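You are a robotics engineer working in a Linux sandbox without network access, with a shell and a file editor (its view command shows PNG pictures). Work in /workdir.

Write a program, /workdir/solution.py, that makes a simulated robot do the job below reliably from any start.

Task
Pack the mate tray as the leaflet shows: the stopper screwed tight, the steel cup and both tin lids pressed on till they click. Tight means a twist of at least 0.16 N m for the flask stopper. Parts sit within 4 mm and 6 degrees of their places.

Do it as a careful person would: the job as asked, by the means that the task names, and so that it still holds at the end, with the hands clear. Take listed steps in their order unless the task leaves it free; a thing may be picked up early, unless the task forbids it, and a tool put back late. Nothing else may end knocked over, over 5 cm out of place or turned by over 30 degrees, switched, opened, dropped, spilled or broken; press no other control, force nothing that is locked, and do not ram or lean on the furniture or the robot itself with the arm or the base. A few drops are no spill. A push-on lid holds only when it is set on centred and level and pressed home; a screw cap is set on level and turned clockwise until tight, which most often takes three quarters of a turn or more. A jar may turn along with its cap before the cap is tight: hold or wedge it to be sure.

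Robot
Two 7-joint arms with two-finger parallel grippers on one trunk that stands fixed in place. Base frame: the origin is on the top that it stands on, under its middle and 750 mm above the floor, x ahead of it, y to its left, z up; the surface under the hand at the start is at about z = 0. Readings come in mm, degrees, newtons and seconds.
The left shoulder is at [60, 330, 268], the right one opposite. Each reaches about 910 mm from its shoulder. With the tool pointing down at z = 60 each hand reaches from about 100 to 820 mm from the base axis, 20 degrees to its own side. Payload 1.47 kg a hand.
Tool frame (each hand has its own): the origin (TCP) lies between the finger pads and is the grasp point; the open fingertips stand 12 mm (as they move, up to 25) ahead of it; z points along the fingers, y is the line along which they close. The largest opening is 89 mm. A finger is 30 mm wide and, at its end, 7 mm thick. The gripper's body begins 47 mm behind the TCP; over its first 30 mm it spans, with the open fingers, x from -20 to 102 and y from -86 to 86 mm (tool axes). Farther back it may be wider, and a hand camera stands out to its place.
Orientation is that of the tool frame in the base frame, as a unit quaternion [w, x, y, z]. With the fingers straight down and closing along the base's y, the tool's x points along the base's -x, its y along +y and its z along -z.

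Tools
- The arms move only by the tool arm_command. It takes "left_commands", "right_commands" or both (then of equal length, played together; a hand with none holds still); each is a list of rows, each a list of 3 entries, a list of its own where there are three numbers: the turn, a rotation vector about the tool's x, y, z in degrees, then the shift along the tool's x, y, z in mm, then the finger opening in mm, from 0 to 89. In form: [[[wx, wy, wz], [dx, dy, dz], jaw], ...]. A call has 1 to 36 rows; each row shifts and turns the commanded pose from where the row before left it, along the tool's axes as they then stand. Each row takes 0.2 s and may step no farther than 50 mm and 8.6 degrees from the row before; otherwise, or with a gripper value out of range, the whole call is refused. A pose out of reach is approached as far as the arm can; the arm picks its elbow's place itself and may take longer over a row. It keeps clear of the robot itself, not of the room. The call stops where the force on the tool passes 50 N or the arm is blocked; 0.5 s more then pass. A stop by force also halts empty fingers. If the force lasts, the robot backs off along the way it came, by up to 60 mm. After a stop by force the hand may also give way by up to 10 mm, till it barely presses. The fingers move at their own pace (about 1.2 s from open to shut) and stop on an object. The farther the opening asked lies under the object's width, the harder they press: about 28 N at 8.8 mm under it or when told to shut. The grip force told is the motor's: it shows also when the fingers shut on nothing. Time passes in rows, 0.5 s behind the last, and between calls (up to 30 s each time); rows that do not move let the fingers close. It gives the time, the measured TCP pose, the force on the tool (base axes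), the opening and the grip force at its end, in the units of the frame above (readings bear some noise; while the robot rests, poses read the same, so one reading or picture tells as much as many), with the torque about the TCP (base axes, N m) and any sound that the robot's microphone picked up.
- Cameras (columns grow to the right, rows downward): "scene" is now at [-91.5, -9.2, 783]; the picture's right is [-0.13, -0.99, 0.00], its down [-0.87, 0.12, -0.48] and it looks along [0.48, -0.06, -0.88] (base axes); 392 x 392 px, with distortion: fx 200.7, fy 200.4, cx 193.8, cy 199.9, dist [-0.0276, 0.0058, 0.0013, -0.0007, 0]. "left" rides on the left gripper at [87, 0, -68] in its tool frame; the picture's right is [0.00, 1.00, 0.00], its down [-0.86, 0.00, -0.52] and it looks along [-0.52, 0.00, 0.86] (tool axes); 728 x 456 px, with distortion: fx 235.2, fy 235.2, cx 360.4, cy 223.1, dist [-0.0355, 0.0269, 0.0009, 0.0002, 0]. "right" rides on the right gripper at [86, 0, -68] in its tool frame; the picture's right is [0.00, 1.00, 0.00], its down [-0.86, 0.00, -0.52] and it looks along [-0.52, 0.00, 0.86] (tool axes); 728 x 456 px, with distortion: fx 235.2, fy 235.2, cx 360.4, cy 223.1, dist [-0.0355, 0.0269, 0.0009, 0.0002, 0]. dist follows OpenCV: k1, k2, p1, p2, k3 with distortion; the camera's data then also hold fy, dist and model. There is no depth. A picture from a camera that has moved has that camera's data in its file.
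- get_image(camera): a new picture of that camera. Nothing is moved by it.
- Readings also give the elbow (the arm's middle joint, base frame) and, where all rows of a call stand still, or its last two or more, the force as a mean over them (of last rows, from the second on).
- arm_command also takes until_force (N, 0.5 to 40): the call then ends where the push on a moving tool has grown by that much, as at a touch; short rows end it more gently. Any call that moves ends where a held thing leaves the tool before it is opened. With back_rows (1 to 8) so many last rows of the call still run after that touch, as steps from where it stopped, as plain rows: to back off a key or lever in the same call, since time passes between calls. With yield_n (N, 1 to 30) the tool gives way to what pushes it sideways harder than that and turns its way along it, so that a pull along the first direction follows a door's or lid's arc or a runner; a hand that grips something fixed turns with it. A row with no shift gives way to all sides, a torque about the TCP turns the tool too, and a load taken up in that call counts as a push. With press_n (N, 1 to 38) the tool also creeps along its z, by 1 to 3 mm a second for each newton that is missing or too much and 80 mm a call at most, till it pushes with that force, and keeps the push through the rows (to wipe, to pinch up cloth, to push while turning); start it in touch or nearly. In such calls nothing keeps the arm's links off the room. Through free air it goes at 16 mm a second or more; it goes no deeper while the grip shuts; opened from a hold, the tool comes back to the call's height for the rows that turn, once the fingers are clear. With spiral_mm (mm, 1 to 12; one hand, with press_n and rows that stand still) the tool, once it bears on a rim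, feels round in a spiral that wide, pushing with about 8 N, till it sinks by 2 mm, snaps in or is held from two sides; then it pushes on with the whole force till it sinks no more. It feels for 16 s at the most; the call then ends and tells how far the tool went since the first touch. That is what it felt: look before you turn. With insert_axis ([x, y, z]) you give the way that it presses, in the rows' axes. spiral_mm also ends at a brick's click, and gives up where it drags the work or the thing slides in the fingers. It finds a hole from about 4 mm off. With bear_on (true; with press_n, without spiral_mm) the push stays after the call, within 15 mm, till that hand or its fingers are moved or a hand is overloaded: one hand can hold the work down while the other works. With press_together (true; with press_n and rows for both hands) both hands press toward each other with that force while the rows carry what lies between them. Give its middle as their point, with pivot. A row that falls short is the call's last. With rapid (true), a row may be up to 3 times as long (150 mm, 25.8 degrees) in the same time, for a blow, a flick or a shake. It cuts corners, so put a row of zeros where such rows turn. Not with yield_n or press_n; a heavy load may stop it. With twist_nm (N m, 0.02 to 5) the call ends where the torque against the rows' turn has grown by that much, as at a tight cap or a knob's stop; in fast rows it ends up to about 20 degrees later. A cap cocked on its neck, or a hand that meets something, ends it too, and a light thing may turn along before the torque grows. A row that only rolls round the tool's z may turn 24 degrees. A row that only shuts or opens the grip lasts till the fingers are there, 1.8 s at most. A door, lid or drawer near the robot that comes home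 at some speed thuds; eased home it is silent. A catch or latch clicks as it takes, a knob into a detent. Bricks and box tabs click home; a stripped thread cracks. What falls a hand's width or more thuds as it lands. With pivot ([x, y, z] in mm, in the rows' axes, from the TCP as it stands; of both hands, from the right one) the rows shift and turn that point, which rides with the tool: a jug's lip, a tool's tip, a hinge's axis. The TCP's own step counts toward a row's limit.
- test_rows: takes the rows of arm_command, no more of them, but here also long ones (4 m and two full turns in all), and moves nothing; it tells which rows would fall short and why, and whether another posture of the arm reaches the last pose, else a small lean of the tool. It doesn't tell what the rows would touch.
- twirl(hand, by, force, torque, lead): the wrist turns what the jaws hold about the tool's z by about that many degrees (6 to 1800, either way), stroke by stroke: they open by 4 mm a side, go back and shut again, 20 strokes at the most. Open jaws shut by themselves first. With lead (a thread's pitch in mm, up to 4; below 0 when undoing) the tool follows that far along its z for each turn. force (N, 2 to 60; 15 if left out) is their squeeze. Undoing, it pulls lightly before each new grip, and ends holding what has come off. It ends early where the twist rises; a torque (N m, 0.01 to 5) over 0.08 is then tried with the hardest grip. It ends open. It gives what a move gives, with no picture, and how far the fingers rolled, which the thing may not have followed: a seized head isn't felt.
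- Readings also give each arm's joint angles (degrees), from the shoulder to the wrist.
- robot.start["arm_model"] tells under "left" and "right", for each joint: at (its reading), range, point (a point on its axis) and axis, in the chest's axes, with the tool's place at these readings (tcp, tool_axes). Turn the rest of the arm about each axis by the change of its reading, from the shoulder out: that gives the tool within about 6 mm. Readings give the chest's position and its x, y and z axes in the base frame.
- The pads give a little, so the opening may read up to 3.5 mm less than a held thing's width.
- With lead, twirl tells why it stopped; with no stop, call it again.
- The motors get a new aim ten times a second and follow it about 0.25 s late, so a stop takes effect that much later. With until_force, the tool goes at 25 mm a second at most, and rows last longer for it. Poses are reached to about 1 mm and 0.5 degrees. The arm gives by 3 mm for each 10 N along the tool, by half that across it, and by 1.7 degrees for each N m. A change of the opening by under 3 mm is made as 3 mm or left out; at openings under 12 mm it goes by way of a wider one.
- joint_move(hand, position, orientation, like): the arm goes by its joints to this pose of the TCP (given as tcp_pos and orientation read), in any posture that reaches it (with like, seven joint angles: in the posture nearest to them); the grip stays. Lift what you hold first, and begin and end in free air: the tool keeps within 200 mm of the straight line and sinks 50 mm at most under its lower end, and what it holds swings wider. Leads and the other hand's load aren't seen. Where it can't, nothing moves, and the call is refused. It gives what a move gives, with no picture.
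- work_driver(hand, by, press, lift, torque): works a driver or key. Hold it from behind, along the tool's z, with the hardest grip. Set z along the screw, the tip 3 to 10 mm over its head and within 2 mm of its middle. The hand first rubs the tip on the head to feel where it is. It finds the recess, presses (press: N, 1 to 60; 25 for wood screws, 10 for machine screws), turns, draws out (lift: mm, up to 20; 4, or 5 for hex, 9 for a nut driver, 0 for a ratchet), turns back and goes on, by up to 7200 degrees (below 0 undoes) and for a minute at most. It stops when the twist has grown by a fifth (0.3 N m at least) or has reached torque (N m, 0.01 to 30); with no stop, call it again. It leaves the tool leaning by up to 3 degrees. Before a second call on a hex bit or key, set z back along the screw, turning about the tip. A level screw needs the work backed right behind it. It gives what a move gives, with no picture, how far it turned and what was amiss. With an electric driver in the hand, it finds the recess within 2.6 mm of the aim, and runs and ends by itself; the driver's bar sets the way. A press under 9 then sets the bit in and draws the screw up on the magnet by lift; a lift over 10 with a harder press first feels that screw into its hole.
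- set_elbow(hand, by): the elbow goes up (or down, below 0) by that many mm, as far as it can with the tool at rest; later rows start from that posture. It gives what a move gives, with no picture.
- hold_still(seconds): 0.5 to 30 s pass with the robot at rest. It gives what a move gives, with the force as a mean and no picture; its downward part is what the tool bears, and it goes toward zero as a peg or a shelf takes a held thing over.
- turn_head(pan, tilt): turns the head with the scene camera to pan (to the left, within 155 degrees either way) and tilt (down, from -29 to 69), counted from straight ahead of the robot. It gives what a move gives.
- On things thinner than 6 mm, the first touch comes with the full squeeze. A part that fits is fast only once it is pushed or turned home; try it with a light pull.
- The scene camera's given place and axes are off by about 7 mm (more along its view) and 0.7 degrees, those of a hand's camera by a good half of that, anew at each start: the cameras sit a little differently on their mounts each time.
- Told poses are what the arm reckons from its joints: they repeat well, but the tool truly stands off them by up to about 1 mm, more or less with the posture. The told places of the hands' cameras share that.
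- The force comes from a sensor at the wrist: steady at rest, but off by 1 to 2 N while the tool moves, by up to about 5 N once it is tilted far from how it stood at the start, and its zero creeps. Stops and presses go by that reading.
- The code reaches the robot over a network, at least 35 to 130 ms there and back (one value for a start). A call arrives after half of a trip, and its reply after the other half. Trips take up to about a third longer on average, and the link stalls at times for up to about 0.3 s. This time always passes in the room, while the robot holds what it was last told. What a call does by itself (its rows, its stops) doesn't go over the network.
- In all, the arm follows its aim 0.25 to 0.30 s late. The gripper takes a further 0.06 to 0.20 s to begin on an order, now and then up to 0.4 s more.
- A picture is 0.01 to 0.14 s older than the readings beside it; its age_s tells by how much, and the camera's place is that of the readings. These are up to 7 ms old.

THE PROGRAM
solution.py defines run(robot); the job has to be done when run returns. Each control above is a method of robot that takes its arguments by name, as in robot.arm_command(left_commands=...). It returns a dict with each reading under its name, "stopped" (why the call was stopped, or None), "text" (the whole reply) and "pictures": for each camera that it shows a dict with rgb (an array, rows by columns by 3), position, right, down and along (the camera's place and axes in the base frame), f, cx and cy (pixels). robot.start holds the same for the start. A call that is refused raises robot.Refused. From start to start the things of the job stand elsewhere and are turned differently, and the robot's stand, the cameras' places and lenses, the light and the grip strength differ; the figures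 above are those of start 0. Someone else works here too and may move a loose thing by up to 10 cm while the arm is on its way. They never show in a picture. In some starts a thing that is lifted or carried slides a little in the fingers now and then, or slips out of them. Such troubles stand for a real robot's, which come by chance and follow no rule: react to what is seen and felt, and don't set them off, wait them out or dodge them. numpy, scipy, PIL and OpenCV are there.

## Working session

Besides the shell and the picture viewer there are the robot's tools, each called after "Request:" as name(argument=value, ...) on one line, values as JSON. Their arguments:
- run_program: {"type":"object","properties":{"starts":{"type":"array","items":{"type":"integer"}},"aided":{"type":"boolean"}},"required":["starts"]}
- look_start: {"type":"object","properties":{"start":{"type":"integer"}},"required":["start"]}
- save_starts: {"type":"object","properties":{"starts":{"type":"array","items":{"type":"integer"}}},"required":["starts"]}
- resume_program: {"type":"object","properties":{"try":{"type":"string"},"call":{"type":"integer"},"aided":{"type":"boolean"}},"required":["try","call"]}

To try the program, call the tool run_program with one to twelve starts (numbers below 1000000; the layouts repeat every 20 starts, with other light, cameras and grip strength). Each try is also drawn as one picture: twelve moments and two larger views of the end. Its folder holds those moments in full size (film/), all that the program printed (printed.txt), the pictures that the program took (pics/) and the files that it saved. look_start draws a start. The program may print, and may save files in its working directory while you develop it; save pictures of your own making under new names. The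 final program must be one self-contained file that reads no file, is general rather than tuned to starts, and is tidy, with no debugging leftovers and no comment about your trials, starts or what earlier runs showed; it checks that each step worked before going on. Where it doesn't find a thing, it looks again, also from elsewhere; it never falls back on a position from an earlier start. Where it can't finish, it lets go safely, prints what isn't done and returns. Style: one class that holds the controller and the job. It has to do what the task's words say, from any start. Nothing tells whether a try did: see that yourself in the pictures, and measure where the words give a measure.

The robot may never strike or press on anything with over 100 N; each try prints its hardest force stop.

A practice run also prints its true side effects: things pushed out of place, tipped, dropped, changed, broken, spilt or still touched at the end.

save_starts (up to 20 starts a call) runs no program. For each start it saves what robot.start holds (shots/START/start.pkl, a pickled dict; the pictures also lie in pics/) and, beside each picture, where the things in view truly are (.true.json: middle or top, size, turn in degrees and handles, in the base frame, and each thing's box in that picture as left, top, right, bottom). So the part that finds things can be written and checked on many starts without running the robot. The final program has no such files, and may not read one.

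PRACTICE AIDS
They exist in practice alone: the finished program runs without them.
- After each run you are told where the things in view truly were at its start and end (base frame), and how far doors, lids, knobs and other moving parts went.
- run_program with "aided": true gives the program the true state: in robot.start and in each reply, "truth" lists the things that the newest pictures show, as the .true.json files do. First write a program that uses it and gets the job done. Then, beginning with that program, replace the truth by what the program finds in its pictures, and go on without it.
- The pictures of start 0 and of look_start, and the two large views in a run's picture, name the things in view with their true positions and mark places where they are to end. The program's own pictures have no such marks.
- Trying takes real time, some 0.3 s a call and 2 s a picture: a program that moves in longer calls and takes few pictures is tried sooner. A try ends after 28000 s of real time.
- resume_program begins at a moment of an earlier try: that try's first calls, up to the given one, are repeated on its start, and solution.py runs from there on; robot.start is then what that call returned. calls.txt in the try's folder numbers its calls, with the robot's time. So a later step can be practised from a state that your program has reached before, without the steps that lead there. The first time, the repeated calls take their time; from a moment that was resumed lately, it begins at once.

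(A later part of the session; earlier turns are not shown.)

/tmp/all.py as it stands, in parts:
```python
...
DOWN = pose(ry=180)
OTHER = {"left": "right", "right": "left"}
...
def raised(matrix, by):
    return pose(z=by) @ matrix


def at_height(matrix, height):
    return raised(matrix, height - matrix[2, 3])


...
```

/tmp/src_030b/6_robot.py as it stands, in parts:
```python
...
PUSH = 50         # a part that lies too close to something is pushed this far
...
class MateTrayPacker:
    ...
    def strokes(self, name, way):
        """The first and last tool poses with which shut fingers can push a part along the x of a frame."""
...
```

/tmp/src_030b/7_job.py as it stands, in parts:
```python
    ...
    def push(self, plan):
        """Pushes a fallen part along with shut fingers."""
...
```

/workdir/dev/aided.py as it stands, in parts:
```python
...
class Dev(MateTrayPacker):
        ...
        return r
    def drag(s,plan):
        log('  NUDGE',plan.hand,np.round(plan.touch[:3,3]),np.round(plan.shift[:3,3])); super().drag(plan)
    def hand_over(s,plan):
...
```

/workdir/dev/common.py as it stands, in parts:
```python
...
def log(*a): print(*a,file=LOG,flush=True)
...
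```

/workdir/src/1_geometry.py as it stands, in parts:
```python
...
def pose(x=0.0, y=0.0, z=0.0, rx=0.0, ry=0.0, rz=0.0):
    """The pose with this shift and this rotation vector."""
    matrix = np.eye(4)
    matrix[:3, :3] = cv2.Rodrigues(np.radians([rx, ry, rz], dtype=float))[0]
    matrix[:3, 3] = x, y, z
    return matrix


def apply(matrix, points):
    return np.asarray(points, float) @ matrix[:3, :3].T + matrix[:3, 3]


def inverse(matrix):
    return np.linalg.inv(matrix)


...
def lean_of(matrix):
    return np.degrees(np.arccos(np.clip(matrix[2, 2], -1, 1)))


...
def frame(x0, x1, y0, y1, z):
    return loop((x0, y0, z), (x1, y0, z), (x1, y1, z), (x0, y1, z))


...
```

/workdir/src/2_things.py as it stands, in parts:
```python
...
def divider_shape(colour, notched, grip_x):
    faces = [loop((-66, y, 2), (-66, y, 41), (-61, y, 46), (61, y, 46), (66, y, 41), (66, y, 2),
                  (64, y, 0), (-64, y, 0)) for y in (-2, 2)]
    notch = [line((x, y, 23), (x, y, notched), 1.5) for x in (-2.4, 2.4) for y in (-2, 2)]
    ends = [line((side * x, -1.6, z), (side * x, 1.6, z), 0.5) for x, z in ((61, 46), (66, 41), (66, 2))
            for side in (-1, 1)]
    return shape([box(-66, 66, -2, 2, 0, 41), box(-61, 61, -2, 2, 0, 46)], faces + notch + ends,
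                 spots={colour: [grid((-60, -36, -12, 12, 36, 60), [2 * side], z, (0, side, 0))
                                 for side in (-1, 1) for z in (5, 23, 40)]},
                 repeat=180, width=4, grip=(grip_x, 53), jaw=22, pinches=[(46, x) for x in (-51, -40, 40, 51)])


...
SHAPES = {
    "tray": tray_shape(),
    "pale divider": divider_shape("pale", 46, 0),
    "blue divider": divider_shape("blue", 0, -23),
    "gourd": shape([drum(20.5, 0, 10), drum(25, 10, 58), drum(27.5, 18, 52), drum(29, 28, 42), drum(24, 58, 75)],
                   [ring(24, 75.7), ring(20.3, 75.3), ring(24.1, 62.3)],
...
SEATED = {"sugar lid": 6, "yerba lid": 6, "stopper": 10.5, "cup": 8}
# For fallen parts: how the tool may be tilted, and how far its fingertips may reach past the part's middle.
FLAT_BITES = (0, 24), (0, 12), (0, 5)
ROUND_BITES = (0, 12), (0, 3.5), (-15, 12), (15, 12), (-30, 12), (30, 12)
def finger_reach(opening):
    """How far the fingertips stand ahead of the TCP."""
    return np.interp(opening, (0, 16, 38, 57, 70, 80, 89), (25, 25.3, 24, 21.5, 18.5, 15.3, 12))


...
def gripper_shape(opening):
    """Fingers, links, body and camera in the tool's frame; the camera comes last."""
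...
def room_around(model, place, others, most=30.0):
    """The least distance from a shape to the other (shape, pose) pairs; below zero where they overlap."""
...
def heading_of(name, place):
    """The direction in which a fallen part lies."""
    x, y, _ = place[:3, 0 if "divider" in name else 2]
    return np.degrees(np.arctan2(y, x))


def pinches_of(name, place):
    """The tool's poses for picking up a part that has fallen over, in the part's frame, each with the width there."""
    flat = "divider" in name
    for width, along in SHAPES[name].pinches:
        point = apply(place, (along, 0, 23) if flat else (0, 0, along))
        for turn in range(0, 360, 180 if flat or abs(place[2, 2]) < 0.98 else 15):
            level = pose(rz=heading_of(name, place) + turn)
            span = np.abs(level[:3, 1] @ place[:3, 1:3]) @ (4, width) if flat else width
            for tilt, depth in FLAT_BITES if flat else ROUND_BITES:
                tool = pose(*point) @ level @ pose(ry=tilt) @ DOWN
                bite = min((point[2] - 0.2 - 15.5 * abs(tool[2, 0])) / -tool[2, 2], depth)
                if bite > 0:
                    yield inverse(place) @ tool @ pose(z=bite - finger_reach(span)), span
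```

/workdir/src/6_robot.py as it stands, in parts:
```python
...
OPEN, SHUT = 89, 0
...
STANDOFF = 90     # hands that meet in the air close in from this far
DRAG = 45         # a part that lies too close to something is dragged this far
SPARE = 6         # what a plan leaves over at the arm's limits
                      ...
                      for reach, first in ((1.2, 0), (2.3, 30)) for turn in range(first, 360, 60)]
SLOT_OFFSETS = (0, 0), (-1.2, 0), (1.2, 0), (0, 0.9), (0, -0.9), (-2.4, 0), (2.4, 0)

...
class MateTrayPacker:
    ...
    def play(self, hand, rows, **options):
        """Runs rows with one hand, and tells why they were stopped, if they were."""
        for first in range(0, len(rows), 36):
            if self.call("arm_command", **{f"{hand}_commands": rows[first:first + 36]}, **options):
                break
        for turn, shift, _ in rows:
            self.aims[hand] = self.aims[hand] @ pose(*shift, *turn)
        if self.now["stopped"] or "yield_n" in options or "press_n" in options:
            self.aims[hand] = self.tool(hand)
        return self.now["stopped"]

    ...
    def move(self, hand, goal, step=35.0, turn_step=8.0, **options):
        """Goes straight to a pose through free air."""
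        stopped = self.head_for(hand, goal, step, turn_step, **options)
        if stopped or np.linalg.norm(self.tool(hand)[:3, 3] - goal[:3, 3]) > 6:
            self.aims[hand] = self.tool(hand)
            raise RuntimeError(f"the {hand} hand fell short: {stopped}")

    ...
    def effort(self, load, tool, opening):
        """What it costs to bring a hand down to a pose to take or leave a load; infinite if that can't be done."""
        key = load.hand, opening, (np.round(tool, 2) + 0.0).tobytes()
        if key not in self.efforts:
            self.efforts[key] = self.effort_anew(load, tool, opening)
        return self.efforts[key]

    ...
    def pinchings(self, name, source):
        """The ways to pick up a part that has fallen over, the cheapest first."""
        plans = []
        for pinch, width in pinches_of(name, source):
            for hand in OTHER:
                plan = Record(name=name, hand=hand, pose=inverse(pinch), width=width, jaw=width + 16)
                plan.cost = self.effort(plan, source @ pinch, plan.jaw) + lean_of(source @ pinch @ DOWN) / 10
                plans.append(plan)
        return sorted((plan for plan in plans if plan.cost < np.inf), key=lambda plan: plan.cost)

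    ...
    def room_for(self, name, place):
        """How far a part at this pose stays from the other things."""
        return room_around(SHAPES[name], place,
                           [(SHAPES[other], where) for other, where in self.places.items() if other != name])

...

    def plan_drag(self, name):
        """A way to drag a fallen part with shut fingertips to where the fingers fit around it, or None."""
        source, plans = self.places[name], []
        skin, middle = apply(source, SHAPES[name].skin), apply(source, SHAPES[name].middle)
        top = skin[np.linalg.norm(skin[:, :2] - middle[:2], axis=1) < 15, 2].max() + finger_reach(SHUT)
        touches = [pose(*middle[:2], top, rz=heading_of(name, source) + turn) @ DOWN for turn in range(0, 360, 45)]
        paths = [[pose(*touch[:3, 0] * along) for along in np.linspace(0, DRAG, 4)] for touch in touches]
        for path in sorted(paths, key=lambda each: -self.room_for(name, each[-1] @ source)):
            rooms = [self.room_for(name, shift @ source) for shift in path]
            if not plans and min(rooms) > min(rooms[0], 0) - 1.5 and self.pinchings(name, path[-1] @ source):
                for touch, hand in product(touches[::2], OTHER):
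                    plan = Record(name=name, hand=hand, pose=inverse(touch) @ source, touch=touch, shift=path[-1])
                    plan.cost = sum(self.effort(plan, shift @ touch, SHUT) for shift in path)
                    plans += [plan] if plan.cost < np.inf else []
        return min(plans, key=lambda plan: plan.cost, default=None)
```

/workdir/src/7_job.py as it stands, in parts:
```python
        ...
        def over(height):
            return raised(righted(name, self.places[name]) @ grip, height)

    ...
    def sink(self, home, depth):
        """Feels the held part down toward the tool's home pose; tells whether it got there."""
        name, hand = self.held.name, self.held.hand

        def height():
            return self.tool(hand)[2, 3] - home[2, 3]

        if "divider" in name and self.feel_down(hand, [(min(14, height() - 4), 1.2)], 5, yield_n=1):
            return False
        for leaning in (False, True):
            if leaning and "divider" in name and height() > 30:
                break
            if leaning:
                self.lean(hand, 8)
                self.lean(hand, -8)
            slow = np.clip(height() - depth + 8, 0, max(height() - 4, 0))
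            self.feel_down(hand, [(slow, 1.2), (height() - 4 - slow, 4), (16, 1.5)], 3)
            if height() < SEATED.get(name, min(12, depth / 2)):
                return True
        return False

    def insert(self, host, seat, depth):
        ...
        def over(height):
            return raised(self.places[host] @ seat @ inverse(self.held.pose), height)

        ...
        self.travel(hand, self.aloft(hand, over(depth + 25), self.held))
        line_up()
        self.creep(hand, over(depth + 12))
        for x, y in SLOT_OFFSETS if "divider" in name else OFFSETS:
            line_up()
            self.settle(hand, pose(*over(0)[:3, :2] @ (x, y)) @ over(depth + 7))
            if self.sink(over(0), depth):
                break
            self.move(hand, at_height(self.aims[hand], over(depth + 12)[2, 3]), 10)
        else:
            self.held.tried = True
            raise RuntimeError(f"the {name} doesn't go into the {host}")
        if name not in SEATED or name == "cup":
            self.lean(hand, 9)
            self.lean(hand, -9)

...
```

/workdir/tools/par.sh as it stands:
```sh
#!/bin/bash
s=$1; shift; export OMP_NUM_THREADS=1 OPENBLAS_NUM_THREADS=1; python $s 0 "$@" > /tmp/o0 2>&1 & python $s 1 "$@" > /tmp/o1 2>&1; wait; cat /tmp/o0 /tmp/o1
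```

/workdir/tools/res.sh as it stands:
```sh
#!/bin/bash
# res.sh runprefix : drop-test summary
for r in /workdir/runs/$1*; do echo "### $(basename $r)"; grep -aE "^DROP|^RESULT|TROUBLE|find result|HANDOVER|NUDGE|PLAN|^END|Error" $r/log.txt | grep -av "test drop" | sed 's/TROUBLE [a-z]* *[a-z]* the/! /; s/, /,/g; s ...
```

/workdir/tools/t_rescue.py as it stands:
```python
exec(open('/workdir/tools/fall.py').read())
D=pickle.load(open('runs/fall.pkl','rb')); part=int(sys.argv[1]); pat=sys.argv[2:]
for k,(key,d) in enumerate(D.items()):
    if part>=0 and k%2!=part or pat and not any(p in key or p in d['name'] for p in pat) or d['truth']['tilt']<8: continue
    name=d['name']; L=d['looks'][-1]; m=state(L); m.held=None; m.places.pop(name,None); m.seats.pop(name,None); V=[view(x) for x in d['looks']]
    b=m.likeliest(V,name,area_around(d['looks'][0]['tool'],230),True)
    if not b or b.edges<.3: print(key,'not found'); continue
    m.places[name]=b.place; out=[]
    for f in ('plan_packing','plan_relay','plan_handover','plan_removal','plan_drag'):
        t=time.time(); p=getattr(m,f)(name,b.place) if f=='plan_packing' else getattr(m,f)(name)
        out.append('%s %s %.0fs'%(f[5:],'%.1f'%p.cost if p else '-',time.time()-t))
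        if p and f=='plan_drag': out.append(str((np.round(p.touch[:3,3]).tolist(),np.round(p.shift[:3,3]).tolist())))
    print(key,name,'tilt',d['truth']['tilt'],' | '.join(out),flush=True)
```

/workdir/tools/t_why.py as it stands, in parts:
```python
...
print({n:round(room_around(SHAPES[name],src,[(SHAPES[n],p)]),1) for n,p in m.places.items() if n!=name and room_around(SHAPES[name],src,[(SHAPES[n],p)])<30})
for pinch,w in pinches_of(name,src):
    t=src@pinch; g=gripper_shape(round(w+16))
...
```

```bash
cd /workdir && python - <<'EOF'
old=open('/tmp/src_030b/6_robot.py').read()
p='src/6_robot.py'; s=open(p).read()
s=s[:s.index('    def plan_drag(self, name):')]+'''    def strokes(self, name, way):
        """The first and last tool poses with which shut fingers can push a part along the x of a frame."""
        model, source = SHAPES[name], self.places[name]
        skin, tip = apply(inverse(way) @ source, model.skin), finger_reach(SHUT)
        for aside, turn in product((0, -8, 8), range(0, 360, 90)):
            height, room = 1.5, -np.inf
            while room <= 2 and height < skin[:, 2].max() - 2:
                path = [way @ pose(skin[:, 0].min() - 22 + along, aside, height + tip, rz=turn) @ DOWN
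                        for along in np.linspace(0, PUSH + 10, 5)]
                room = min(self.room(tool, SHUT, None, name) for tool in path)
                height += max(2.1 - room, 0.5)
            if room > 2 and room_around(gripper_shape(SHUT), path[2], [(model, source)]) < -1.5:
                yield path[0], path[-1]

    def plan_push(self, name):
        """A way to push a fallen part to where the fingers fit around it, or None."""
        source, plans = self.places[name], []
        for turn in (0, 180, 90, 270):
            way = pose(*apply(source, SHAPES[name].middle)[:2], rz=heading_of(name, source) + turn)
            path = [pose(*way[:3, 0] * along) @ source for along in np.linspace(0, PUSH, 3)]
            rooms = [self.room_for(name, place) for place in path]
            if min(rooms) > min(rooms[0], 0) - 1.5 and self.pinchings(name, path[-1]):
                for (first, last), hand in product(self.strokes(name, way), OTHER):
                    plan = Record(name=name, hand=hand, pose=inverse(first) @ source, first=first, last=last)
                    plan.cost = self.effort(plan, first, SHUT) + self.effort(plan, last, SHUT) + first[2, 3]
                    plans.append(plan)
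        return min((plan for plan in plans if plan.cost < np.inf), key=lambda plan: plan.cost, default=None)
'''
s=s.replace("DRAG = 45         # a part that lies too close to something is dragged this far","PUSH = 50         # a part that lies too close to something is pushed this far")
s=s.replace(''' or "press_n" in options:''',':')
open(p,'w').write(s)
open('src/7_job.py','w').write(open('/tmp/src_030b/7_job.py').read())
p='src/2_things.py'; s=open(p).read()
s=s.replace("for x in (-51, -40, 40, 51)]","for x in (-62, -51, -40, 40, 51, 62)]")
open(p,'w').write(s)
p='dev/aided.py'; s=open(p).read()
s=s.replace('''    def drag(s,plan):
        log('  NUDGE',plan.hand,np.round(plan.touch[:3,3]),np.round(plan.shift[:3,3])); super().drag(plan)''','''    def push(s,plan):
        log('  NUDGE',plan.hand,np.round(plan.first[:3,3]),np.round(plan.last[:3,3])); super().push(plan)''')
open(p,'w').write(s)
p='tools/t_rescue.py'; s=open(p).read()
s=s.replace('plan_drag','plan_push').replace('p.touch','p.first').replace('p.shift','p.last')
open(p,'w').write(s)
EOF
bash tools/par.sh tools/t_rescue.py divider brush; python tools/t_why.py 03081/22 | cut -c1-150 | sed 's/np.float64//g' | uniq | head -34
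```

```text
03080/22p pale divider tilt 68 packing - 0s | relay - 0s | handover 4.6 2s | removal 3.3 1s | push 55.2 8s | ([195.0, 53.0, 43.0], [188.0, 113.0, 43.0])
03081/22p pale divider tilt 90 packing - 0s | relay - 0s | handover - 1s | removal - 0s | push 54.1 12s | ([341.0, -83.0, 35.0], [288.0, -55.0, 35.0])
03082/22p pale divider tilt 114 packing - 0s | relay - 0s | handover 4.8 1s | removal 3.5 0s | push 54.8 3s | ([359.0, 214.0, 44.0], [299.0, 222.0, 44.0])
03082/218b brush tilt 90 packing - 0s | relay - 0s | handover - 1s | removal 6.9 1s | push - 2s
03083/22p pale divider tilt 90 packing - 0s | relay - 0s | handover - 1s | removal - 0s | push 53.5 6s | ([226.0, 115.0, 41.0], [246.0, 59.0, 41.0])
[[ 8.9000e-01 -0.0000e+00 -4.6000e-01  2.7694e+02]
 [-4.6000e-01  0.0000e+00 -8.9000e-01 -1.5060e+01]
 [ 1.0000e-02  1.0000e+00  0.0000e+00  4.6580e+01]
 [ 0.0000e+00  0.0000e+00  0.0000e+00  1.0000e+00]]
in stand frame
[[ 8.000e-01 -1.000e-02  6.100e-01  9.564e+01]
 [ 6.100e-01 -0.000e+00 -8.000e-01 -6.979e+01]
 [ 1.000e-02  1.000e+00  0.000e+00  4.658e+01]
 [ 0.000e+00  0.000e+00  0.000e+00  1.000e+00]]
{'tray': (0.2)}
[-62.  -1.  23.] w 46 low 24.8 room -3.6 {'tray': (-3.6)} [True, True]
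[-62.  11.  23.] w 46 low 36.8 room -3.6 {'tray': (-3.6)} [True, True]
[-62.  18.  23.] w 46 low 43.8 room -0.2 {'tray': (-0.2)} [True, True]
[-62.  -1.  23.] w 46 low 24.8 room -3.6 {'tray': (-3.6)} [True, True]
[-62.  11.  23.] w 46 low 36.8 room -3.6 {'tray': (-3.6)} [True, True]
[-62.  18.  23.] w 46 low 43.8 room -0.2 {'tray': (-0.2)} [True, True]
[-51.  -1.  23.] w 46 low 24.9 room -13.8 {'tray': (-13.8)} [True, True]
[-51.  11.  23.] w 46 low 36.9 room -7.1 {'tray': (-7.1)} [True, True]
[-51.  18.  23.] w 46 low 43.9 room -0.1 {'tray': (-0.1)} [True, True]
[-51.  -1.  23.] w 46 low 24.9 room -13.8 {'tray': (-13.8)} [True, True]
[-51.  11.  23.] w 46 low 36.9 room -7.1 {'tray': (-7.1)} [True, True]
[-51.  18.  23.] w 46 low 43.9 room -0.1 {'tray': (-0.1)} [True, True]
[-40.  -1.  23.] w 46 low 25.0 room -19.0 {'tray': (-19.0)} [True, True]
[-40.  11.  23.] w 46 low 37.0 room -7.0 {'tray': (-7.0)} [True, True]
[-40.  18.  23.] w 46 low 44.0 room -0.0 {'tray': (-0.0)} [True, True]
[-40.  -1.  23.] w 46 low 25.0 room -19.0 {'tray': (-19.0)} [True, True]
[-40.  11.  23.] w 46 low 37.0 room -7.0 {'tray': (-7.0)} [True, True]
[-40.  18.  23.] w 46 low 44.0 room -0.0 {'tray': (-0.0)} [True, True]
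[40. -1. 23.] w 46 low 25.5 room -4.9 {'tray': (-4.9)} [True, True]
[40. 11. 23.] w 46 low 37.5 room -4.9 {'tray': (-4.9)} [True, True]
[40. 18. 23.] w 46 low 44.5 room 0.5 {'tray': (0.5)} [True, True]
[40. -1. 23.] w 46 low 25.5 room -4.9 {'tray': (-4.9)} [True, True]
[40. 11. 23.] w 46 low 37.5 room -4.9 {'tray': (-4.9)} [True, True]
[40. 18. 23.] w 46 low 44.5 room 0.5 {'tray': (0.5)} [True, True]
```

```bash
cd /workdir && python - <<'EOF'
p='src/2_things.py'; s=open(p).read()
s=s.replace("FLAT_BITES = (0, 24), (0, 12), (0, 5)","FLAT_BITES = (0, 24), (0, 12), (0, 5), (0, 1.5)")
s=s.replace('''"""The tool's poses for picking up a part that has fallen over, in the part's frame, each with the width there."""''','''"""The tool's poses for picking up a fallen part, in the part's frame, each with its width and its bite."""''')
s=s.replace("pose(z=bite - finger_reach(span)), span","pose(z=bite - finger_reach(span)), span, bite")
open(p,'w').write(s)
p='src/6_robot.py'; s=open(p).read()
s=s.replace('''        for pinch, width in pinches_of(name, source):
            for hand in OTHER:
                plan = Record(name=name, hand=hand, pose=inverse(pinch), width=width, jaw=width + 16)
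                plan.cost = self.effort(plan, source @ pinch, plan.jaw) + lean_of(source @ pinch @ DOWN) / 10
                plans.append(plan)
''','''        for (pinch, width, bite), hand in product(pinches_of(name, source), OTHER):
            plan = Record(name=name, hand=hand, pose=inverse(pinch), width=width, jaw=width + 16)
            tool = raised(source @ pinch, 2)  # the fingertips may come down to what the part lies on
            plan.cost = self.effort(plan, tool, plan.jaw) + lean_of(tool @ DOWN) / 10 + 4 / bite
            plans.append(plan)
''')
open(p,'w').write(s)
EOF
sed -i 's/for pinch,w in/for pinch,w,_ in/' tools/t_why.py; bash tools/par.sh tools/t_rescue.py divider brush; python tools/build.py aided "RESUME='030'" "ONLY=['pale divider']"
```

```text
03080/22p pale divider tilt 68 packing - 0s | relay - 0s | handover 5.2 2s | removal 3.9 1s | push 55.2 10s | ([195.0, 53.0, 43.0], [188.0, 113.0, 43.0])
03081/22p pale divider tilt 90 packing - 0s | relay - 0s | handover 6.7 1s | removal 5.9 1s | push 54.1 16s | ([341.0, -83.0, 35.0], [288.0, -55.0, 35.0])
03082/22p pale divider tilt 114 packing - 0s | relay - 0s | handover 5.2 1s | removal 3.9 0s | push 54.8 4s | ([359.0, 214.0, 44.0], [299.0, 222.0, 44.0])
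03082/218b brush tilt 90 packing - 0s | relay - 0s | handover - 1s | removal 8.0 1s | push - 2s
03083/22p pale divider tilt 90 packing - 0s | relay - 0s | handover - 1s | removal - 0s | push 53.5 7s | ([226.0, 115.0, 41.0], [246.0, 59.0, 41.0])
1973 lines
```

Request:
resume_program(try="runs/030_start83", call=82, aided=true)

```text
start 83: the program ran to its end; ended at 751 s after 348 calls; force stops 0; side effects: mate lower is still touched; picture: runs/032_start83/film.png
truly, at the start (base frame, mm): mate tray middle [274.0, -240.0, 22.0], turned 168.0 degrees; pale divider middle [238.0, 29.0, 29.0], turned -67.0 degrees; blue divider middle [275.0, 45.0, 29.0], turned -67.0 degrees; small gourd middle [139.0, 60.0, 38.0], turned 138.0 degrees; small yerba tin middle [470.0, -164.0, 44.0], turned 28.0 degrees; small sugar tin middle [165.0, -412.0, 44.0], turned 13.0 degrees; small flask middle [391.0, 152.0, 76.0], turned -127.0 degrees; steel straw middle [418.0, -447.0, 86.0], turned -77.0 degrees; straw brush middle [431.0, -499.0, 70.0], turned -77.0 degrees; yerba tin lid middle [353.0, -86.0, 14.0], turned 96.0 degrees; sugar tin lid middle [466.0, -268.0, 14.0], turned -117.0 degrees; flask stopper middle [443.0, -51.0, 14.0], turned 0.0 degrees; steel cup middle [310.0, 254.0, 18.0], turned 153.0 degrees; divider stand middle [257.0, 37.0, 9.0], turned -67.0 degrees; cracker box middle [655.0, 330.0, 53.0], turned -83.0 degrees; leaflet middle [639.0, -150.0, 133.0], turned -90.0 degrees
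truly, at the end (base frame, mm): mate tray middle [275.0, -240.0, 22.0], turned 168.0 degrees; pale divider middle [238.0, 27.0, 40.0], turned -67.0 degrees; blue divider middle [276.0, 45.0, 29.0], turned -67.0 degrees; small gourd middle [139.0, 60.0, 38.0], turned 138.0 degrees; small yerba tin middle [470.0, -164.0, 44.0], turned 28.0 degrees; small sugar tin middle [165.0, -412.0, 44.0], turned 13.0 degrees; small flask middle [391.0, 152.0, 76.0], turned -127.0 degrees; steel straw middle [418.0, -447.0, 86.0], turned -77.0 degrees; straw brush middle [431.0, -499.0, 70.0], turned -77.0 degrees; yerba tin lid middle [353.0, -86.0, 14.0], turned 96.0 degrees; sugar tin lid middle [466.0, -268.0, 14.0], turned -117.0 degrees; flask stopper middle [443.0, -51.0, 14.0], turned 0.0 degrees; steel cup middle [310.0, 254.0, 18.0], turned 153.0 degrees; divider stand middle [255.0, 36.0, 9.0], turned -67.0 degrees; leaflet middle [639.0, -150.0, 133.0], turned -90.0 degrees
pale divider False
Not packed: pale divider, blue divider, gourd, sugar tin, yerba tin, sugar lid, yerba lid, flask, stopper, cup, brush, straw.
```

Request:
resume_program(try="runs/030_start81", call=78, aided=true)

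```text
start 81: the program ran to its end; ended at 332 s after 79 calls; force stops 0; side effects: none; picture: runs/033_start81/film.png
truly, at the start (base frame, mm): mate tray middle [292.0, -85.0, 22.0], turned 175.0 degrees; pale divider middle [281.0, 93.0, 29.0], turned -64.0 degrees; blue divider middle [317.0, 111.0, 29.0], turned -64.0 degrees; small gourd middle [533.0, 199.0, 38.0], turned 34.0 degrees; small yerba tin middle [352.0, -502.0, 44.0], turned 80.0 degrees; small sugar tin middle [620.0, -346.0, 44.0], turned 45.0 degrees; small flask middle [317.0, 217.0, 76.0], turned -2.0 degrees; steel straw middle [357.0, -329.0, 86.0], turned -87.0 degrees; straw brush middle [361.0, -383.0, 70.0], turned -87.0 degrees; yerba tin lid middle [252.0, -312.0, 14.0], turned 174.0 degrees; sugar tin lid middle [159.0, -245.0, 14.0], turned 122.0 degrees; flask stopper middle [486.0, -162.0, 14.0], turned -158.0 degrees; steel cup middle [328.0, 341.0, 18.0], turned 136.0 degrees; leaflet middle [640.0, -68.0, 133.0], turned -91.0 degrees; drilled block middle [360.0, -356.0, 20.0], turned -87.0 degrees; divider stand middle [299.0, 102.0, 9.0], turned -64.0 degrees
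truly, at the end (base frame, mm): mate tray middle [291.0, -86.0, 22.0], turned 174.0 degrees; pale divider middle [307.0, -88.0, 31.0], turned -6.0 degrees; blue divider middle [317.0, 111.0, 29.0], turned -64.0 degrees; small gourd middle [533.0, 199.0, 38.0], turned 34.0 degrees; small yerba tin middle [352.0, -502.0, 44.0], turned 80.0 degrees; small sugar tin middle [620.0, -346.0, 44.0], turned 45.0 degrees; small flask middle [317.0, 217.0, 76.0], turned -2.0 degrees; steel straw middle [357.0, -329.0, 86.0], turned -87.0 degrees; straw brush middle [361.0, -383.0, 70.0], turned -87.0 degrees; yerba tin lid middle [252.0, -312.0, 14.0], turned 174.0 degrees; sugar tin lid middle [159.0, -245.0, 14.0], turned 122.0 degrees; flask stopper middle [486.0, -162.0, 14.0], turned -158.0 degrees; steel cup middle [328.0, 341.0, 18.0], turned 136.0 degrees
pale divider True
Not packed: blue divider, gourd, sugar tin, yerba tin, sugar lid, yerba lid, flask, stopper, cup, brush, straw.
```

Request:
resume_program(try="runs/030_start80", call=81, aided=true)

```text
start 80: the program ran to its end; ended at 563 s after 159 calls; force stops 0; side effects: none; picture: runs/034_start80/film.png
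truly, at the start (base frame, mm): mate tray middle [220.0, -62.0, 22.0], turned -94.0 degrees; pale divider middle [168.0, 141.0, 29.0], turned -84.0 degrees; blue divider middle [208.0, 145.0, 29.0], turned -84.0 degrees; small gourd middle [236.0, 299.0, 38.0], turned 117.0 degrees; small yerba tin middle [471.0, -152.0, 44.0], turned 26.0 degrees; small sugar tin middle [408.0, -496.0, 44.0], turned -64.0 degrees; small flask middle [417.0, 255.0, 76.0], turned 68.0 degrees; steel straw middle [360.0, -200.0, 86.0], turned -95.0 degrees; straw brush middle [356.0, -254.0, 70.0], turned -95.0 degrees; yerba tin lid middle [467.0, -324.0, 14.0], turned -89.0 degrees; sugar tin lid middle [247.0, -249.0, 14.0], turned -30.0 degrees; flask stopper middle [388.0, 130.0, 14.0], turned 39.0 degrees; steel cup middle [443.0, 5.0, 18.0], turned -22.0 degrees; drilled block middle [358.0, -227.0, 20.0], turned -95.0 degrees; divider stand middle [188.0, 143.0, 9.0], turned -84.0 degrees; leaflet middle [639.0, -50.0, 133.0], turned -90.0 degrees
truly, at the end (base frame, mm): mate tray middle [220.0, -62.0, 22.0], turned -94.0 degrees; pale divider middle [170.0, 187.0, 26.0], turned -85.0 degrees; blue divider middle [194.0, 176.0, 29.0], turned -85.0 degrees; small gourd middle [236.0, 299.0, 38.0], turned 117.0 degrees; small yerba tin middle [471.0, -152.0, 44.0], turned 26.0 degrees; small sugar tin middle [408.0, -496.0, 44.0], turned -64.0 degrees; small flask middle [417.0, 255.0, 76.0], turned 68.0 degrees; steel straw middle [360.0, -200.0, 86.0], turned -95.0 degrees; straw brush middle [356.0, -254.0, 70.0], turned -95.0 degrees; yerba tin lid middle [467.0, -324.0, 14.0], turned -89.0 degrees; sugar tin lid middle [247.0, -249.0, 14.0], turned -30.0 degrees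; flask stopper middle [388.0, 130.0, 14.0], turned 39.0 degrees; steel cup middle [443.0, 5.0, 18.0], turned -22.0 degrees
pale divider False
Not packed: pale divider, blue divider, gourd, sugar tin, yerba tin, sugar lid, yerba lid, flask, stopper, cup, brush, straw.
```

```bash
cd /workdir && bash tools/res.sh 032; bash tools/res.sh 034; grep -aE "SHIFT" runs/032_start83/log.txt runs/034_start80/log.txt | cut -c18-150 | head -30
```

```text
### 032_start83
f pale divider True ([0.1,-0.0,0.5],'tilt 89/90')
NUDGE left [271. -55.  44.] [250.   1.  44.]
f pale divider True ([0.2,0.5,0.4],'tilt 90/90')
PLAN pale divider right cost 1.8 lean 0 grip 90 [211.  66.  19.]
HANDOVER cost 3.5 [368.6,-23.0,277.9,-74.7,-53.3,-128.5]
!  pale divider doesn't go into the tray
!  pale divider doesn't go into the stand
!  pale divider doesn't go into the stand
!  pale divider doesn't go into the stand
!  left hand fell short: stopped in row 35 (left hand): the force on the tool changed by as much as was asked
!  left hand fell short: stopped in row 35 (left hand): the force on the tool changed by as much as was asked
RESULT pale divider False
!  left hand fell short: stopped in row 35 (left hand): the force on the tool changed by as much as was asked
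END packed 0 cpu 38 MB 221
### 034_start80
f pale divider True ([-0.3,0.3,-0.6],'tilt 70/68')
PLAN pale divider left cost 3.3 lean 0 grip 70 [164. 138.  17.]
!  fingers didn't get the pale divider
NUDGE right [196.  50.  41.] [192. 110.  41.]
f pale divider True ([-0.4,0.0,-0.1],'tilt 68/68')
f stand True ([-1.0,-0.3,0.0],0)
PLAN pale divider left cost 4.3 lean 0 grip 68 [155. 186.  17.]
!  fingers didn't get the pale divider
TROUBLE pale divider neither hand can get hold of the pale divider
TROUBLE pale divider neither hand can get hold of the pale divider
TROUBLE pale divider neither hand can get hold of the pale divider
TROUBLE pale divider neither hand can get hold of the pale divider
RESULT pale divider False
END packed 0 cpu 118 MB 218
log.txt:  SHIFT pale divider [248.0, 30.0, 19.0] -70.0 -> [233.0, 72.0, 19.0] -70.0 tilt 90
log.txt:  SHIFT pale divider [186.0, 140.0, 26.0] -84.0 -> [182.0, 138.0, 32.0] -85.0 tilt 54
log.txt:  SHIFT blue divider [209.0, 145.0, 29.0] -84.0 -> [203.0, 142.0, 32.0] -85.0 tilt 1
log.txt:  SHIFT pale divider [180.0, 138.0, 34.0] -85.0 -> [182.0, 138.0, 26.0] -86.0 tilt 67
log.txt:  SHIFT blue divider [202.0, 142.0, 34.0] -85.0 -> [206.0, 141.0, 29.0] -86.0 tilt 7
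log.txt:  SHIFT pale divider [182.0, 138.0, 26.0] -86.0 -> [176.0, 189.0, 26.0] -83.0 tilt 68
log.txt:  SHIFT blue divider [206.0, 140.0, 29.0] -86.0 -> [201.0, 180.0, 29.0] -83.0 tilt 7
log.txt:  SHIFT stand [183.0, 141.0, 9.0] -86.0 -> [179.0, 178.0, 9.0] -83.0 tilt 0
log.txt:  SHIFT pale divider [176.0, 189.0, 26.0] -83.0 -> [169.0, 188.0, 29.0] -84.0 tilt 56
log.txt:  SHIFT blue divider [201.0, 180.0, 29.0] -83.0 -> [193.0, 177.0, 33.0] -84.0 tilt 0
log.txt:  SHIFT stand [179.0, 178.0, 9.0] -83.0 -> [173.0, 177.0, 9.0] -84.0 tilt 0
log.txt:  SHIFT pale divider [168.0, 187.0, 31.0] -84.0 -> [170.0, 187.0, 26.0] -85.0 tilt 68
log.txt:  SHIFT blue divider [192.0, 177.0, 35.0] -84.0 -> [194.0, 176.0, 29.0] -85.0 tilt 8
```

```bash
cd /workdir && grep -a -A400 HANDOVER runs/032_start83/log.txt | grep -aE "held|short|SLIDE|TROUBLE" | cut -c1-150 | head -24; echo; grep -a -A400 HANDOVER runs/033_start81/log.txt | grep -aE "held|short|SLIDE|TROUBLE" | cut -c1-150 | head; grep -a -A14 HANDOVER runs/032_start83/log.txt | cut -c1-150
```

```text
  SLIDE pale divider [1.7 0.3 6.3] tilt 1 call 86
  held pale divider look 18 moved [0.0, -0.1, 0.0, 0.0, -0.0, 0.1] True vs truth ([-2.2, 0.4, 9.0], 0)
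  held pale divider look 19 moved [0.0, 0.0, 0.0, 0.0, -0.0, 0.0] True vs truth ([-2.1, 0.6, 7.9], 0)
  short by 42.0 pale divider False [-0.05, 0.01, 0.01]
  held pale divider look 20 moved [0.0, 0.0, 0.0, 0.2, -0.0, -0.0] True vs truth ([-1.9, 0.5, 9.0], 0)
  short by 39.4 pale divider False [-0.01, 0.01, -0.01]
  held pale divider look 21 moved [0.0, -0.1, 0.0, 0.0, 0.0, 0.1] True vs truth ([-2.2, 0.1, 9.1], -1)
  short by 41.7 pale divider False [0.02, -0.02, 0.02]
  held pale divider look 22 moved [0.0, 0.1, 0.0, 0.1, 0.0, -0.0] True vs truth ([-2.1, 0.2, 9.5], 0)
  short by 42.0 pale divider False [-0.01, -0.04, 0.01]
  held pale divider look 23 moved [0.0, -0.3, -0.0, 0.1, 0.0, -0.1] True vs truth ([-2.6, 0.5, 9.0], 0)
  short by 41.1 pale divider False [0.0, -0.02, 0.01]
  held pale divider look 24 moved [0.0, 0.0, 0.0, 0.0, 0.0, 0.0] True vs truth ([-2.9, 0.7, 10.4], 0)
  short by 38.4 pale divider False [0.03, 0.0, 0.01]
  held pale divider look 25 moved [0.1, 0.1, 0.0, 0.0, -0.0, 0.0] True vs truth ([-2.4, 0.4, 10.0], 0)
  short by 40.5 pale divider False [0.02, -0.03, 0.02]
TROUBLE pale divider the pale divider doesn't go into the tray
  held pale divider look 29 moved [0.0, 0.1, 0.0, -0.2, -0.0, -0.0] True vs truth ([-1.1, 2.3, 10.1], 0)
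  held pale divider look 30 moved [0.0, 0.1, 0.0, -0.1, -0.0, -0.0] True vs truth ([-1.0, 2.1, 10.7], 0)
  short by 18.1 pale divider False [-0.03, -0.01, 0.01]
  held pale divider look 31 moved [0.0, 0.1, -0.0, 0.1, -0.0, 0.0] True vs truth ([-1.0, 2.0, 7.4], 0)
  short by 7.6 pale divider False [0.0, 0.01, 0.01]
  held pale divider look 32 moved [0.0, 0.1, 0.0, -0.1, -0.0, 0.0] True vs truth ([-1.1, 2.0, 7.5], 0)
  short by 7.5 pale divider False [-0.06, -0.02, 0.01]

  held pale divider look 12 moved [-0.0, -0.0, 0.0, 0.1, -0.0, 0.0] True vs truth ([0.6, 0.8, 3.0], 0)
  held pale divider look 13 moved [0.0, -0.4, 0.0, 0.1, -0.0, 0.0] True vs truth ([0.4, 0.4, 3.0], 0)
  short by 4.8 pale divider True [0.08, -0.04, 0.0]
  HANDOVER cost 3.5 [368.6, -23.0, 277.9, -74.7, -53.3, -128.5]
   #75 361.4 arm_c r 4  [213.1, 130.4, 224.9] F [-0.2, 0.3, -0.5] Tz -0.03 o 46.0   
   #76 365.1 joint r   [360.1, -14.5, 343.1] F [-0.3, 0.5, 0.0] Tz -0.02 o 46.0   [20, 3, -4, 114, 60, 101, -147]
   #77 367.7 arm_c l 1  [-192.6, 690.4, 335.0] F [0.1, 0.0, 0.1] Tz 0.01 o 22.0   
   #78 370.0 joint l   [374.1, 631.4, 296.8] F [0.0, 0.0, 0.2] Tz 0.04 o 22.0   [-61, 6, 2, 101, 27, 95, 16]
   #79 372.3 joint l   [456.7, 77.3, 327.5] F [0.3, -0.1, -0.3] Tz -0.06 o 22.0   [5, 20, 1, 94, 55, 110, 31]
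   #80 376.8 arm_c l 19 {'until_force': 5} [401.3, 14.5, 297.0] F [0.4, -0.1, -0.2] Tz -0.05 o 22.0   
   #81 378.3 arm_c l 1  [401.3, 14.8, 296.9] F [-0.4, 0.8, -0.3] Tz -0.04 o 4.0   
   #82 379.5 arm_c r 1  [359.6, -14.4, 342.8] F [-0.2, 0.5, 0.4] Tz 0.0 o 61.6   
   #83 381.4 arm_c r 6  [415.2, -78.1, 374.4] F [0.1, 0.3, 0.0] Tz 0.03 o 61.6   
   #84 384.8 joint r   [365.3, -611.8, 317.6] F [-0.5, 0.6, 0.0] Tz -0.07 o 61.6   [-50, 2, -10, 104, 29, 97, -73]
   #85 387.9 joint r   [-191.7, -691.0, 334.9] F [-0.5, 0.7, 0.0] Tz -0.02 o 61.6   [-121, -8, -4, 108, -1, 80, 0]
  SLIDE pale divider [1.7 0.3 6.3] tilt 1 call 86
   #86 390.4 joint l   [289.5, -243.0, 252.8] F [-0.1, 0.2, 0.0] Tz 0.01 o 4.0   [67, 30, 2, 73, -1, 78, 57]
  held pale divider look 18 moved [0.0, -0.1, 0.0, 0.0, -0.0, 0.1] True vs truth ([-2.2, 0.4, 9.0], 0)
```

```bash
cd /workdir && for r in runs/030* runs/029*; do echo "$(basename $r): $(grep -aE 'SLIDE|HANDOVER' $r/log.txt | sed 's/HANDOVER.*/H/; s/SLIDE//; s/call.*//; s/  */ /g' | tr '\n' ';' | cut -c1-260)"; done
```

```text
030_start80:  pale divider [-22.2 4.1 190.9] tilt 43 ; pale divider [-1.5 3.8 7.1] tilt 68 ; sugar tin [-97.2 9.6 111.4] tilt 0 ; brush [ 20.4 1.1 159.3] tilt 1 ;
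030_start81:  pale divider [-37. 1.7 188.5] tilt 90 ; sugar tin [-154.7 -4. 37.2] tilt 88 ; sugar tin [2.7 0.9 6.5] tilt 90 ; sugar tin [-127.6 -5.4 97.4] tilt 0 ;
030_start82:  pale divider [ 16.2 -31.4 214.5] tilt 114 ; sugar tin [-145.2 0.9 52. ] tilt 89 ; H; brush [ 20.4 117.3 220.8] tilt 106 ; brush [-21.9 13.4 25.7] tilt 90 ;
030_start83:  pale divider [-42.4 -34.1 198.9] tilt 90 ; sugar tin [ -23.2 -182.5 145.1] tilt 90 ; H; sugar tin [-21.6 -16.8 179. ] tilt 90 ; H; sugar tin [ 0.1 -1.1 4.2] tilt 93 ; sugar tin [ 2.2 1.3 -5.9] tilt 70 ; brush [-86.4 10.5 183.8] tilt 2 ; brush [-1.8 -1.9 4.8] 
029_start62: 
029_start63:  brush [0.9 1.1 3.2] tilt 0 ;
029_start64: 
029_start65: 
029_start66: 
029_start67: 
029_start68: 
029_start69: 
029_start70:  blue divider [-0.4 -3.1 -0.1] tilt 3 ; straw [ 3. 1.1 -1.1] tilt 5 ; straw [ 2.5 -0.2 -0.3] tilt 7 ; straw [ 2.9 -0.1 -1.2] tilt 7 ; straw [164.1 -81.2 236.4] tilt 90 ; straw [ -2.4 1.6 125.3] tilt 90 ; straw [ 92.5 -26.2 -2.2] tilt 90 ; straw [ -7.1 -0.3 -13
029_start71: 
029_start72: 
029_start73:  sugar lid [ 0.1 -0.5 2.8] tilt 0 ; stopper [0.6 0.4 2.7] tilt 0 ;
```

```bash
cd /workdir && python - <<'EOF'
p='src/6_robot.py'; s=open(p).read()
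s=s.replace('''            plan.cost = self.effort(plan, tool, plan.jaw) + lean_of(tool @ DOWN) / 10 + 4 / bite
            plans.append(plan)
        return sorted((plan for plan in plans if plan.cost < np.inf), key=lambda plan: plan.cost)
''','''            plan.cost = self.effort(plan, tool, plan.jaw) + lean_of(tool @ DOWN) / 10 + 4 / bite
            if plan.cost < np.inf and self.room(tool, width + 4, None, name) > 0:
                plans.append(plan)
        return sorted(plans, key=lambda plan: plan.cost)
''')
s=s.replace("SLOT_OFFSETS = (0, 0), (-1.2, 0), (1.2, 0), (0, 0.9), (0, -0.9), (-2.4, 0), (2.4, 0)","SLOT_OFFSETS = (0, 0), (-1.2, 0), (1.2, 0), (0, 0.9), (0, -0.9), (-2.4, 0), (2.4, 0), (-3.6, 0), (3.6, 0)")
open(p,'w').write(s)
p='src/7_job.py'; s=open(p).read()
s=s.replace('''                break
            self.move(hand, at_height(self.aims[hand], over(depth + 12)[2, 3]), 10)
''','''                break
            if "divider" in name:  # if it was stopped over the rim, it has slid down in the fingers
                self.held.pose = self.held.pose @ pose(z=min(over(depth)[2, 3] - self.tool(hand)[2, 3], 0))
            self.move(hand, at_height(self.aims[hand], over(depth + 12)[2, 3]), 10)
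''')
s=s.replace("if height() < SEATED.get(name, min(12, depth / 2)):","if height() < SEATED.get(name, min(13, depth - 3)):")
open(p,'w').write(s)
EOF
bash tools/par.sh tools/t_rescue.py divider brush; python tools/build.py aided "RESUME='030'" "ONLY=['pale divider']"
```

```text
03080/22p pale divider tilt 68 packing - 0s | relay - 0s | handover 5.2 3s | removal 3.9 1s | push 55.2 11s | ([195.0, 53.0, 43.0], [188.0, 113.0, 43.0])
03081/22p pale divider tilt 90 packing - 0s | relay - 0s | handover 6.7 1s | removal 5.9 2s | push 54.1 18s | ([341.0, -83.0, 35.0], [288.0, -55.0, 35.0])
03082/22p pale divider tilt 114 packing - 0s | relay - 0s | handover 5.2 1s | removal 3.9 0s | push 54.8 5s | ([359.0, 214.0, 44.0], [299.0, 222.0, 44.0])
03082/218b brush tilt 90 packing - 0s | relay - 0s | handover - 1s | removal 8.0 1s | push - 2s
03083/22p pale divider tilt 90 packing - 0s | relay - 0s | handover - 1s | removal - 0s | push 53.5 8s | ([226.0, 115.0, 41.0], [246.0, 59.0, 41.0])
1976 lines
```

Request:
resume_program(try="runs/030_start83", call=82, aided=true)

```text
start 83: the program ran to its end; ended at 434 s after 108 calls; force stops 0; side effects: none; picture: runs/035_start83/film.png
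truly, at the start (base frame, mm): mate tray middle [274.0, -240.0, 22.0], turned 168.0 degrees; pale divider middle [238.0, 29.0, 29.0], turned -67.0 degrees; blue divider middle [275.0, 45.0, 29.0], turned -67.0 degrees; small gourd middle [139.0, 60.0, 38.0], turned 138.0 degrees; small yerba tin middle [470.0, -164.0, 44.0], turned 28.0 degrees; small sugar tin middle [165.0, -412.0, 44.0], turned 13.0 degrees; small flask middle [391.0, 152.0, 76.0], turned -127.0 degrees; steel straw middle [418.0, -447.0, 86.0], turned -77.0 degrees; straw brush middle [431.0, -499.0, 70.0], turned -77.0 degrees; yerba tin lid middle [353.0, -86.0, 14.0], turned 96.0 degrees; sugar tin lid middle [466.0, -268.0, 14.0], turned -117.0 degrees; flask stopper middle [443.0, -51.0, 14.0], turned 0.0 degrees; steel cup middle [310.0, 254.0, 18.0], turned 153.0 degrees; divider stand middle [257.0, 37.0, 9.0], turned -67.0 degrees; cracker box middle [655.0, 330.0, 53.0], turned -83.0 degrees; leaflet middle [639.0, -150.0, 133.0], turned -90.0 degrees
truly, at the end (base frame, mm): mate tray middle [274.0, -240.0, 22.0], turned 168.0 degrees; pale divider middle [291.0, -243.0, 31.0], turned 168.0 degrees; blue divider middle [277.0, 46.0, 29.0], turned -67.0 degrees; small gourd middle [139.0, 60.0, 38.0], turned 138.0 degrees; small yerba tin middle [470.0, -164.0, 44.0], turned 28.0 degrees; small sugar tin middle [165.0, -412.0, 44.0], turned 13.0 degrees; small flask middle [391.0, 152.0, 76.0], turned -127.0 degrees; steel straw middle [418.0, -447.0, 86.0], turned -77.0 degrees; straw brush middle [431.0, -499.0, 70.0], turned -77.0 degrees; yerba tin lid middle [353.0, -86.0, 14.0], turned 96.0 degrees; sugar tin lid middle [466.0, -268.0, 14.0], turned -117.0 degrees; flask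 stopper middle [443.0, -51.0, 14.0], turned 0.0 degrees; steel cup middle [310.0, 254.0, 18.0], turned 153.0 degrees
pale divider True
Not packed: blue divider, gourd, sugar tin, yerba tin, sugar lid, yerba lid, flask, stopper, cup, brush, straw.
```

Request:
resume_program(try="runs/030_start80", call=81, aided=true)

```text
start 80: the program ran to its end; ended at 558 s after 159 calls; force stops 0; side effects: none; picture: runs/036_start80/film.png
truly, at the start (base frame, mm): mate tray middle [220.0, -62.0, 22.0], turned -94.0 degrees; pale divider middle [168.0, 141.0, 29.0], turned -84.0 degrees; blue divider middle [208.0, 145.0, 29.0], turned -84.0 degrees; small gourd middle [236.0, 299.0, 38.0], turned 117.0 degrees; small yerba tin middle [471.0, -152.0, 44.0], turned 26.0 degrees; small sugar tin middle [408.0, -496.0, 44.0], turned -64.0 degrees; small flask middle [417.0, 255.0, 76.0], turned 68.0 degrees; steel straw middle [360.0, -200.0, 86.0], turned -95.0 degrees; straw brush middle [356.0, -254.0, 70.0], turned -95.0 degrees; yerba tin lid middle [467.0, -324.0, 14.0], turned -89.0 degrees; sugar tin lid middle [247.0, -249.0, 14.0], turned -30.0 degrees; flask stopper middle [388.0, 130.0, 14.0], turned 39.0 degrees; steel cup middle [443.0, 5.0, 18.0], turned -22.0 degrees; drilled block middle [358.0, -227.0, 20.0], turned -95.0 degrees; divider stand middle [188.0, 143.0, 9.0], turned -84.0 degrees; leaflet middle [639.0, -50.0, 133.0], turned -90.0 degrees
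truly, at the end (base frame, mm): mate tray middle [220.0, -62.0, 22.0], turned -94.0 degrees; pale divider middle [172.0, 187.0, 26.0], turned -85.0 degrees; blue divider middle [197.0, 173.0, 29.0], turned -85.0 degrees; small gourd middle [236.0, 299.0, 38.0], turned 117.0 degrees; small yerba tin middle [471.0, -152.0, 44.0], turned 26.0 degrees; small sugar tin middle [408.0, -496.0, 44.0], turned -64.0 degrees; small flask middle [417.0, 255.0, 76.0], turned 68.0 degrees; steel straw middle [360.0, -200.0, 86.0], turned -95.0 degrees; straw brush middle [356.0, -254.0, 70.0], turned -95.0 degrees; yerba tin lid middle [467.0, -324.0, 14.0], turned -89.0 degrees; sugar tin lid middle [247.0, -249.0, 14.0], turned -30.0 degrees; flask stopper middle [388.0, 130.0, 14.0], turned 39.0 degrees; steel cup middle [443.0, 5.0, 18.0], turned -22.0 degrees
pale divider False
Not packed: pale divider, blue divider, gourd, sugar tin, yerba tin, sugar lid, yerba lid, flask, stopper, cup, brush, straw.
```

```bash
cd /workdir && bash tools/res.sh 035; bash tools/res.sh 036; grep -aE "SHIFT|short by|SLIDE" runs/035*/log.txt runs/036*/log.txt | cut -c26-150 | head -30
```

```text
### 035_start83
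f pale divider True ([0.2,-0.1,0.2],'tilt 90/90')
NUDGE left [278. -53.  44.] [258.   4.  44.]
f pale divider True ([-0.1,0.7,0.2],'tilt 90/90')
PLAN pale divider right cost 1.8 lean 0 grip 90 [211.  65.  19.]
HANDOVER cost 3.5 [368.6,-23.0,277.9,-40.6,57.1,23.5]
RESULT pale divider True
END packed 1 cpu 34 MB 218
### 036_start80
f pale divider True ([-0.1,0.2,-0.8],'tilt 71/68')
PLAN pale divider left cost 3.4 lean 0 grip 71 [164. 138.  18.]
!  fingers didn't get the pale divider
NUDGE right [197.  51.  41.] [192. 110.  41.]
f pale divider True ([-0.1,-0.8,-0.5],'tilt 68/68')
f stand True ([-1.3,-0.6,0.0],0)
PLAN pale divider left cost 4.3 lean 0 grip 68 [155. 187.  17.]
!  fingers didn't get the pale divider
TROUBLE pale divider neither hand can get hold of the pale divider
TROUBLE pale divider neither hand can get hold of the pale divider
TROUBLE pale divider neither hand can get hold of the pale divider
TROUBLE pale divider neither hand can get hold of the pale divider
RESULT pale divider False
END packed 0 cpu 110 MB 220
  SHIFT pale divider [248.0, 30.0, 19.0] -70.0 -> [233.0, 72.0, 19.0] -70.0 tilt 90
  SLIDE pale divider [ 0.1 -0.4  2.7] tilt 70 call 77
  SLIDE pale divider [ 0.4  0.3 -3.3] tilt 70 call 82
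  SLIDE pale divider [ 0.4 -0.9  4.5] tilt 0 call 91
  short by 6.0 pale divider True [-0.02, 0.0, 0.01]
  SHIFT pale divider [186.0, 140.0, 26.0] -84.0 -> [182.0, 139.0, 33.0] -85.0 tilt 52
  SHIFT blue divider [209.0, 145.0, 29.0] -84.0 -> [203.0, 143.0, 32.0] -85.0 tilt 2
  SHIFT pale divider [180.0, 138.0, 34.0] -85.0 -> [182.0, 138.0, 26.0] -86.0 tilt 67
  SHIFT blue divider [202.0, 143.0, 34.0] -85.0 -> [206.0, 142.0, 29.0] -86.0 tilt 6
  SHIFT pale divider [183.0, 138.0, 26.0] -86.0 -> [176.0, 190.0, 26.0] -83.0 tilt 68
  SHIFT blue divider [206.0, 141.0, 29.0] -86.0 -> [202.0, 177.0, 29.0] -83.0 tilt 8
  SHIFT stand [184.0, 141.0, 9.0] -86.0 -> [180.0, 175.0, 8.0] -83.0 tilt 0
  SHIFT pale divider [176.0, 190.0, 26.0] -83.0 -> [171.0, 188.0, 31.0] -83.0 tilt 52
  SHIFT blue divider [202.0, 177.0, 29.0] -83.0 -> [195.0, 174.0, 31.0] -84.0 tilt 1
  SHIFT pale divider [170.0, 188.0, 32.0] -84.0 -> [172.0, 187.0, 26.0] -85.0 tilt 67
  SHIFT blue divider [194.0, 174.0, 34.0] -84.0 -> [197.0, 173.0, 29.0] -85.0 tilt 6
```

```bash
cd /workdir && sed -i 's/self.room(tool, width + 4, None, name) > 0/self.room(tool, width - 4, None, name) > 0/' src/6_robot.py && bash tools/par.sh tools/t_rescue.py divider brush; python tools/build.py aided "RESUME='030'" "ONLY=['pale divider']"
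```

```text
03080/22p pale divider tilt 68 packing - 0s | relay - 0s | handover - 3s | removal - 0s | push 55.2 11s | ([195.0, 53.0, 43.0], [188.0, 113.0, 43.0])
03081/22p pale divider tilt 90 packing - 0s | relay - 0s | handover 6.7 2s | removal 5.9 2s | push 54.1 20s | ([341.0, -83.0, 35.0], [288.0, -55.0, 35.0])
03082/22p pale divider tilt 114 packing - 0s | relay - 0s | handover 5.2 2s | removal 3.9 1s | push 54.8 5s | ([359.0, 214.0, 44.0], [299.0, 222.0, 44.0])
03082/218b brush tilt 90 packing - 0s | relay - 0s | handover - 2s | removal 8.0 1s | push - 2s
03083/22p pale divider tilt 90 packing - 0s | relay - 0s | handover - 1s | removal - 0s | push 53.5 8s | ([226.0, 115.0, 41.0], [246.0, 59.0, 41.0])
1976 lines
```

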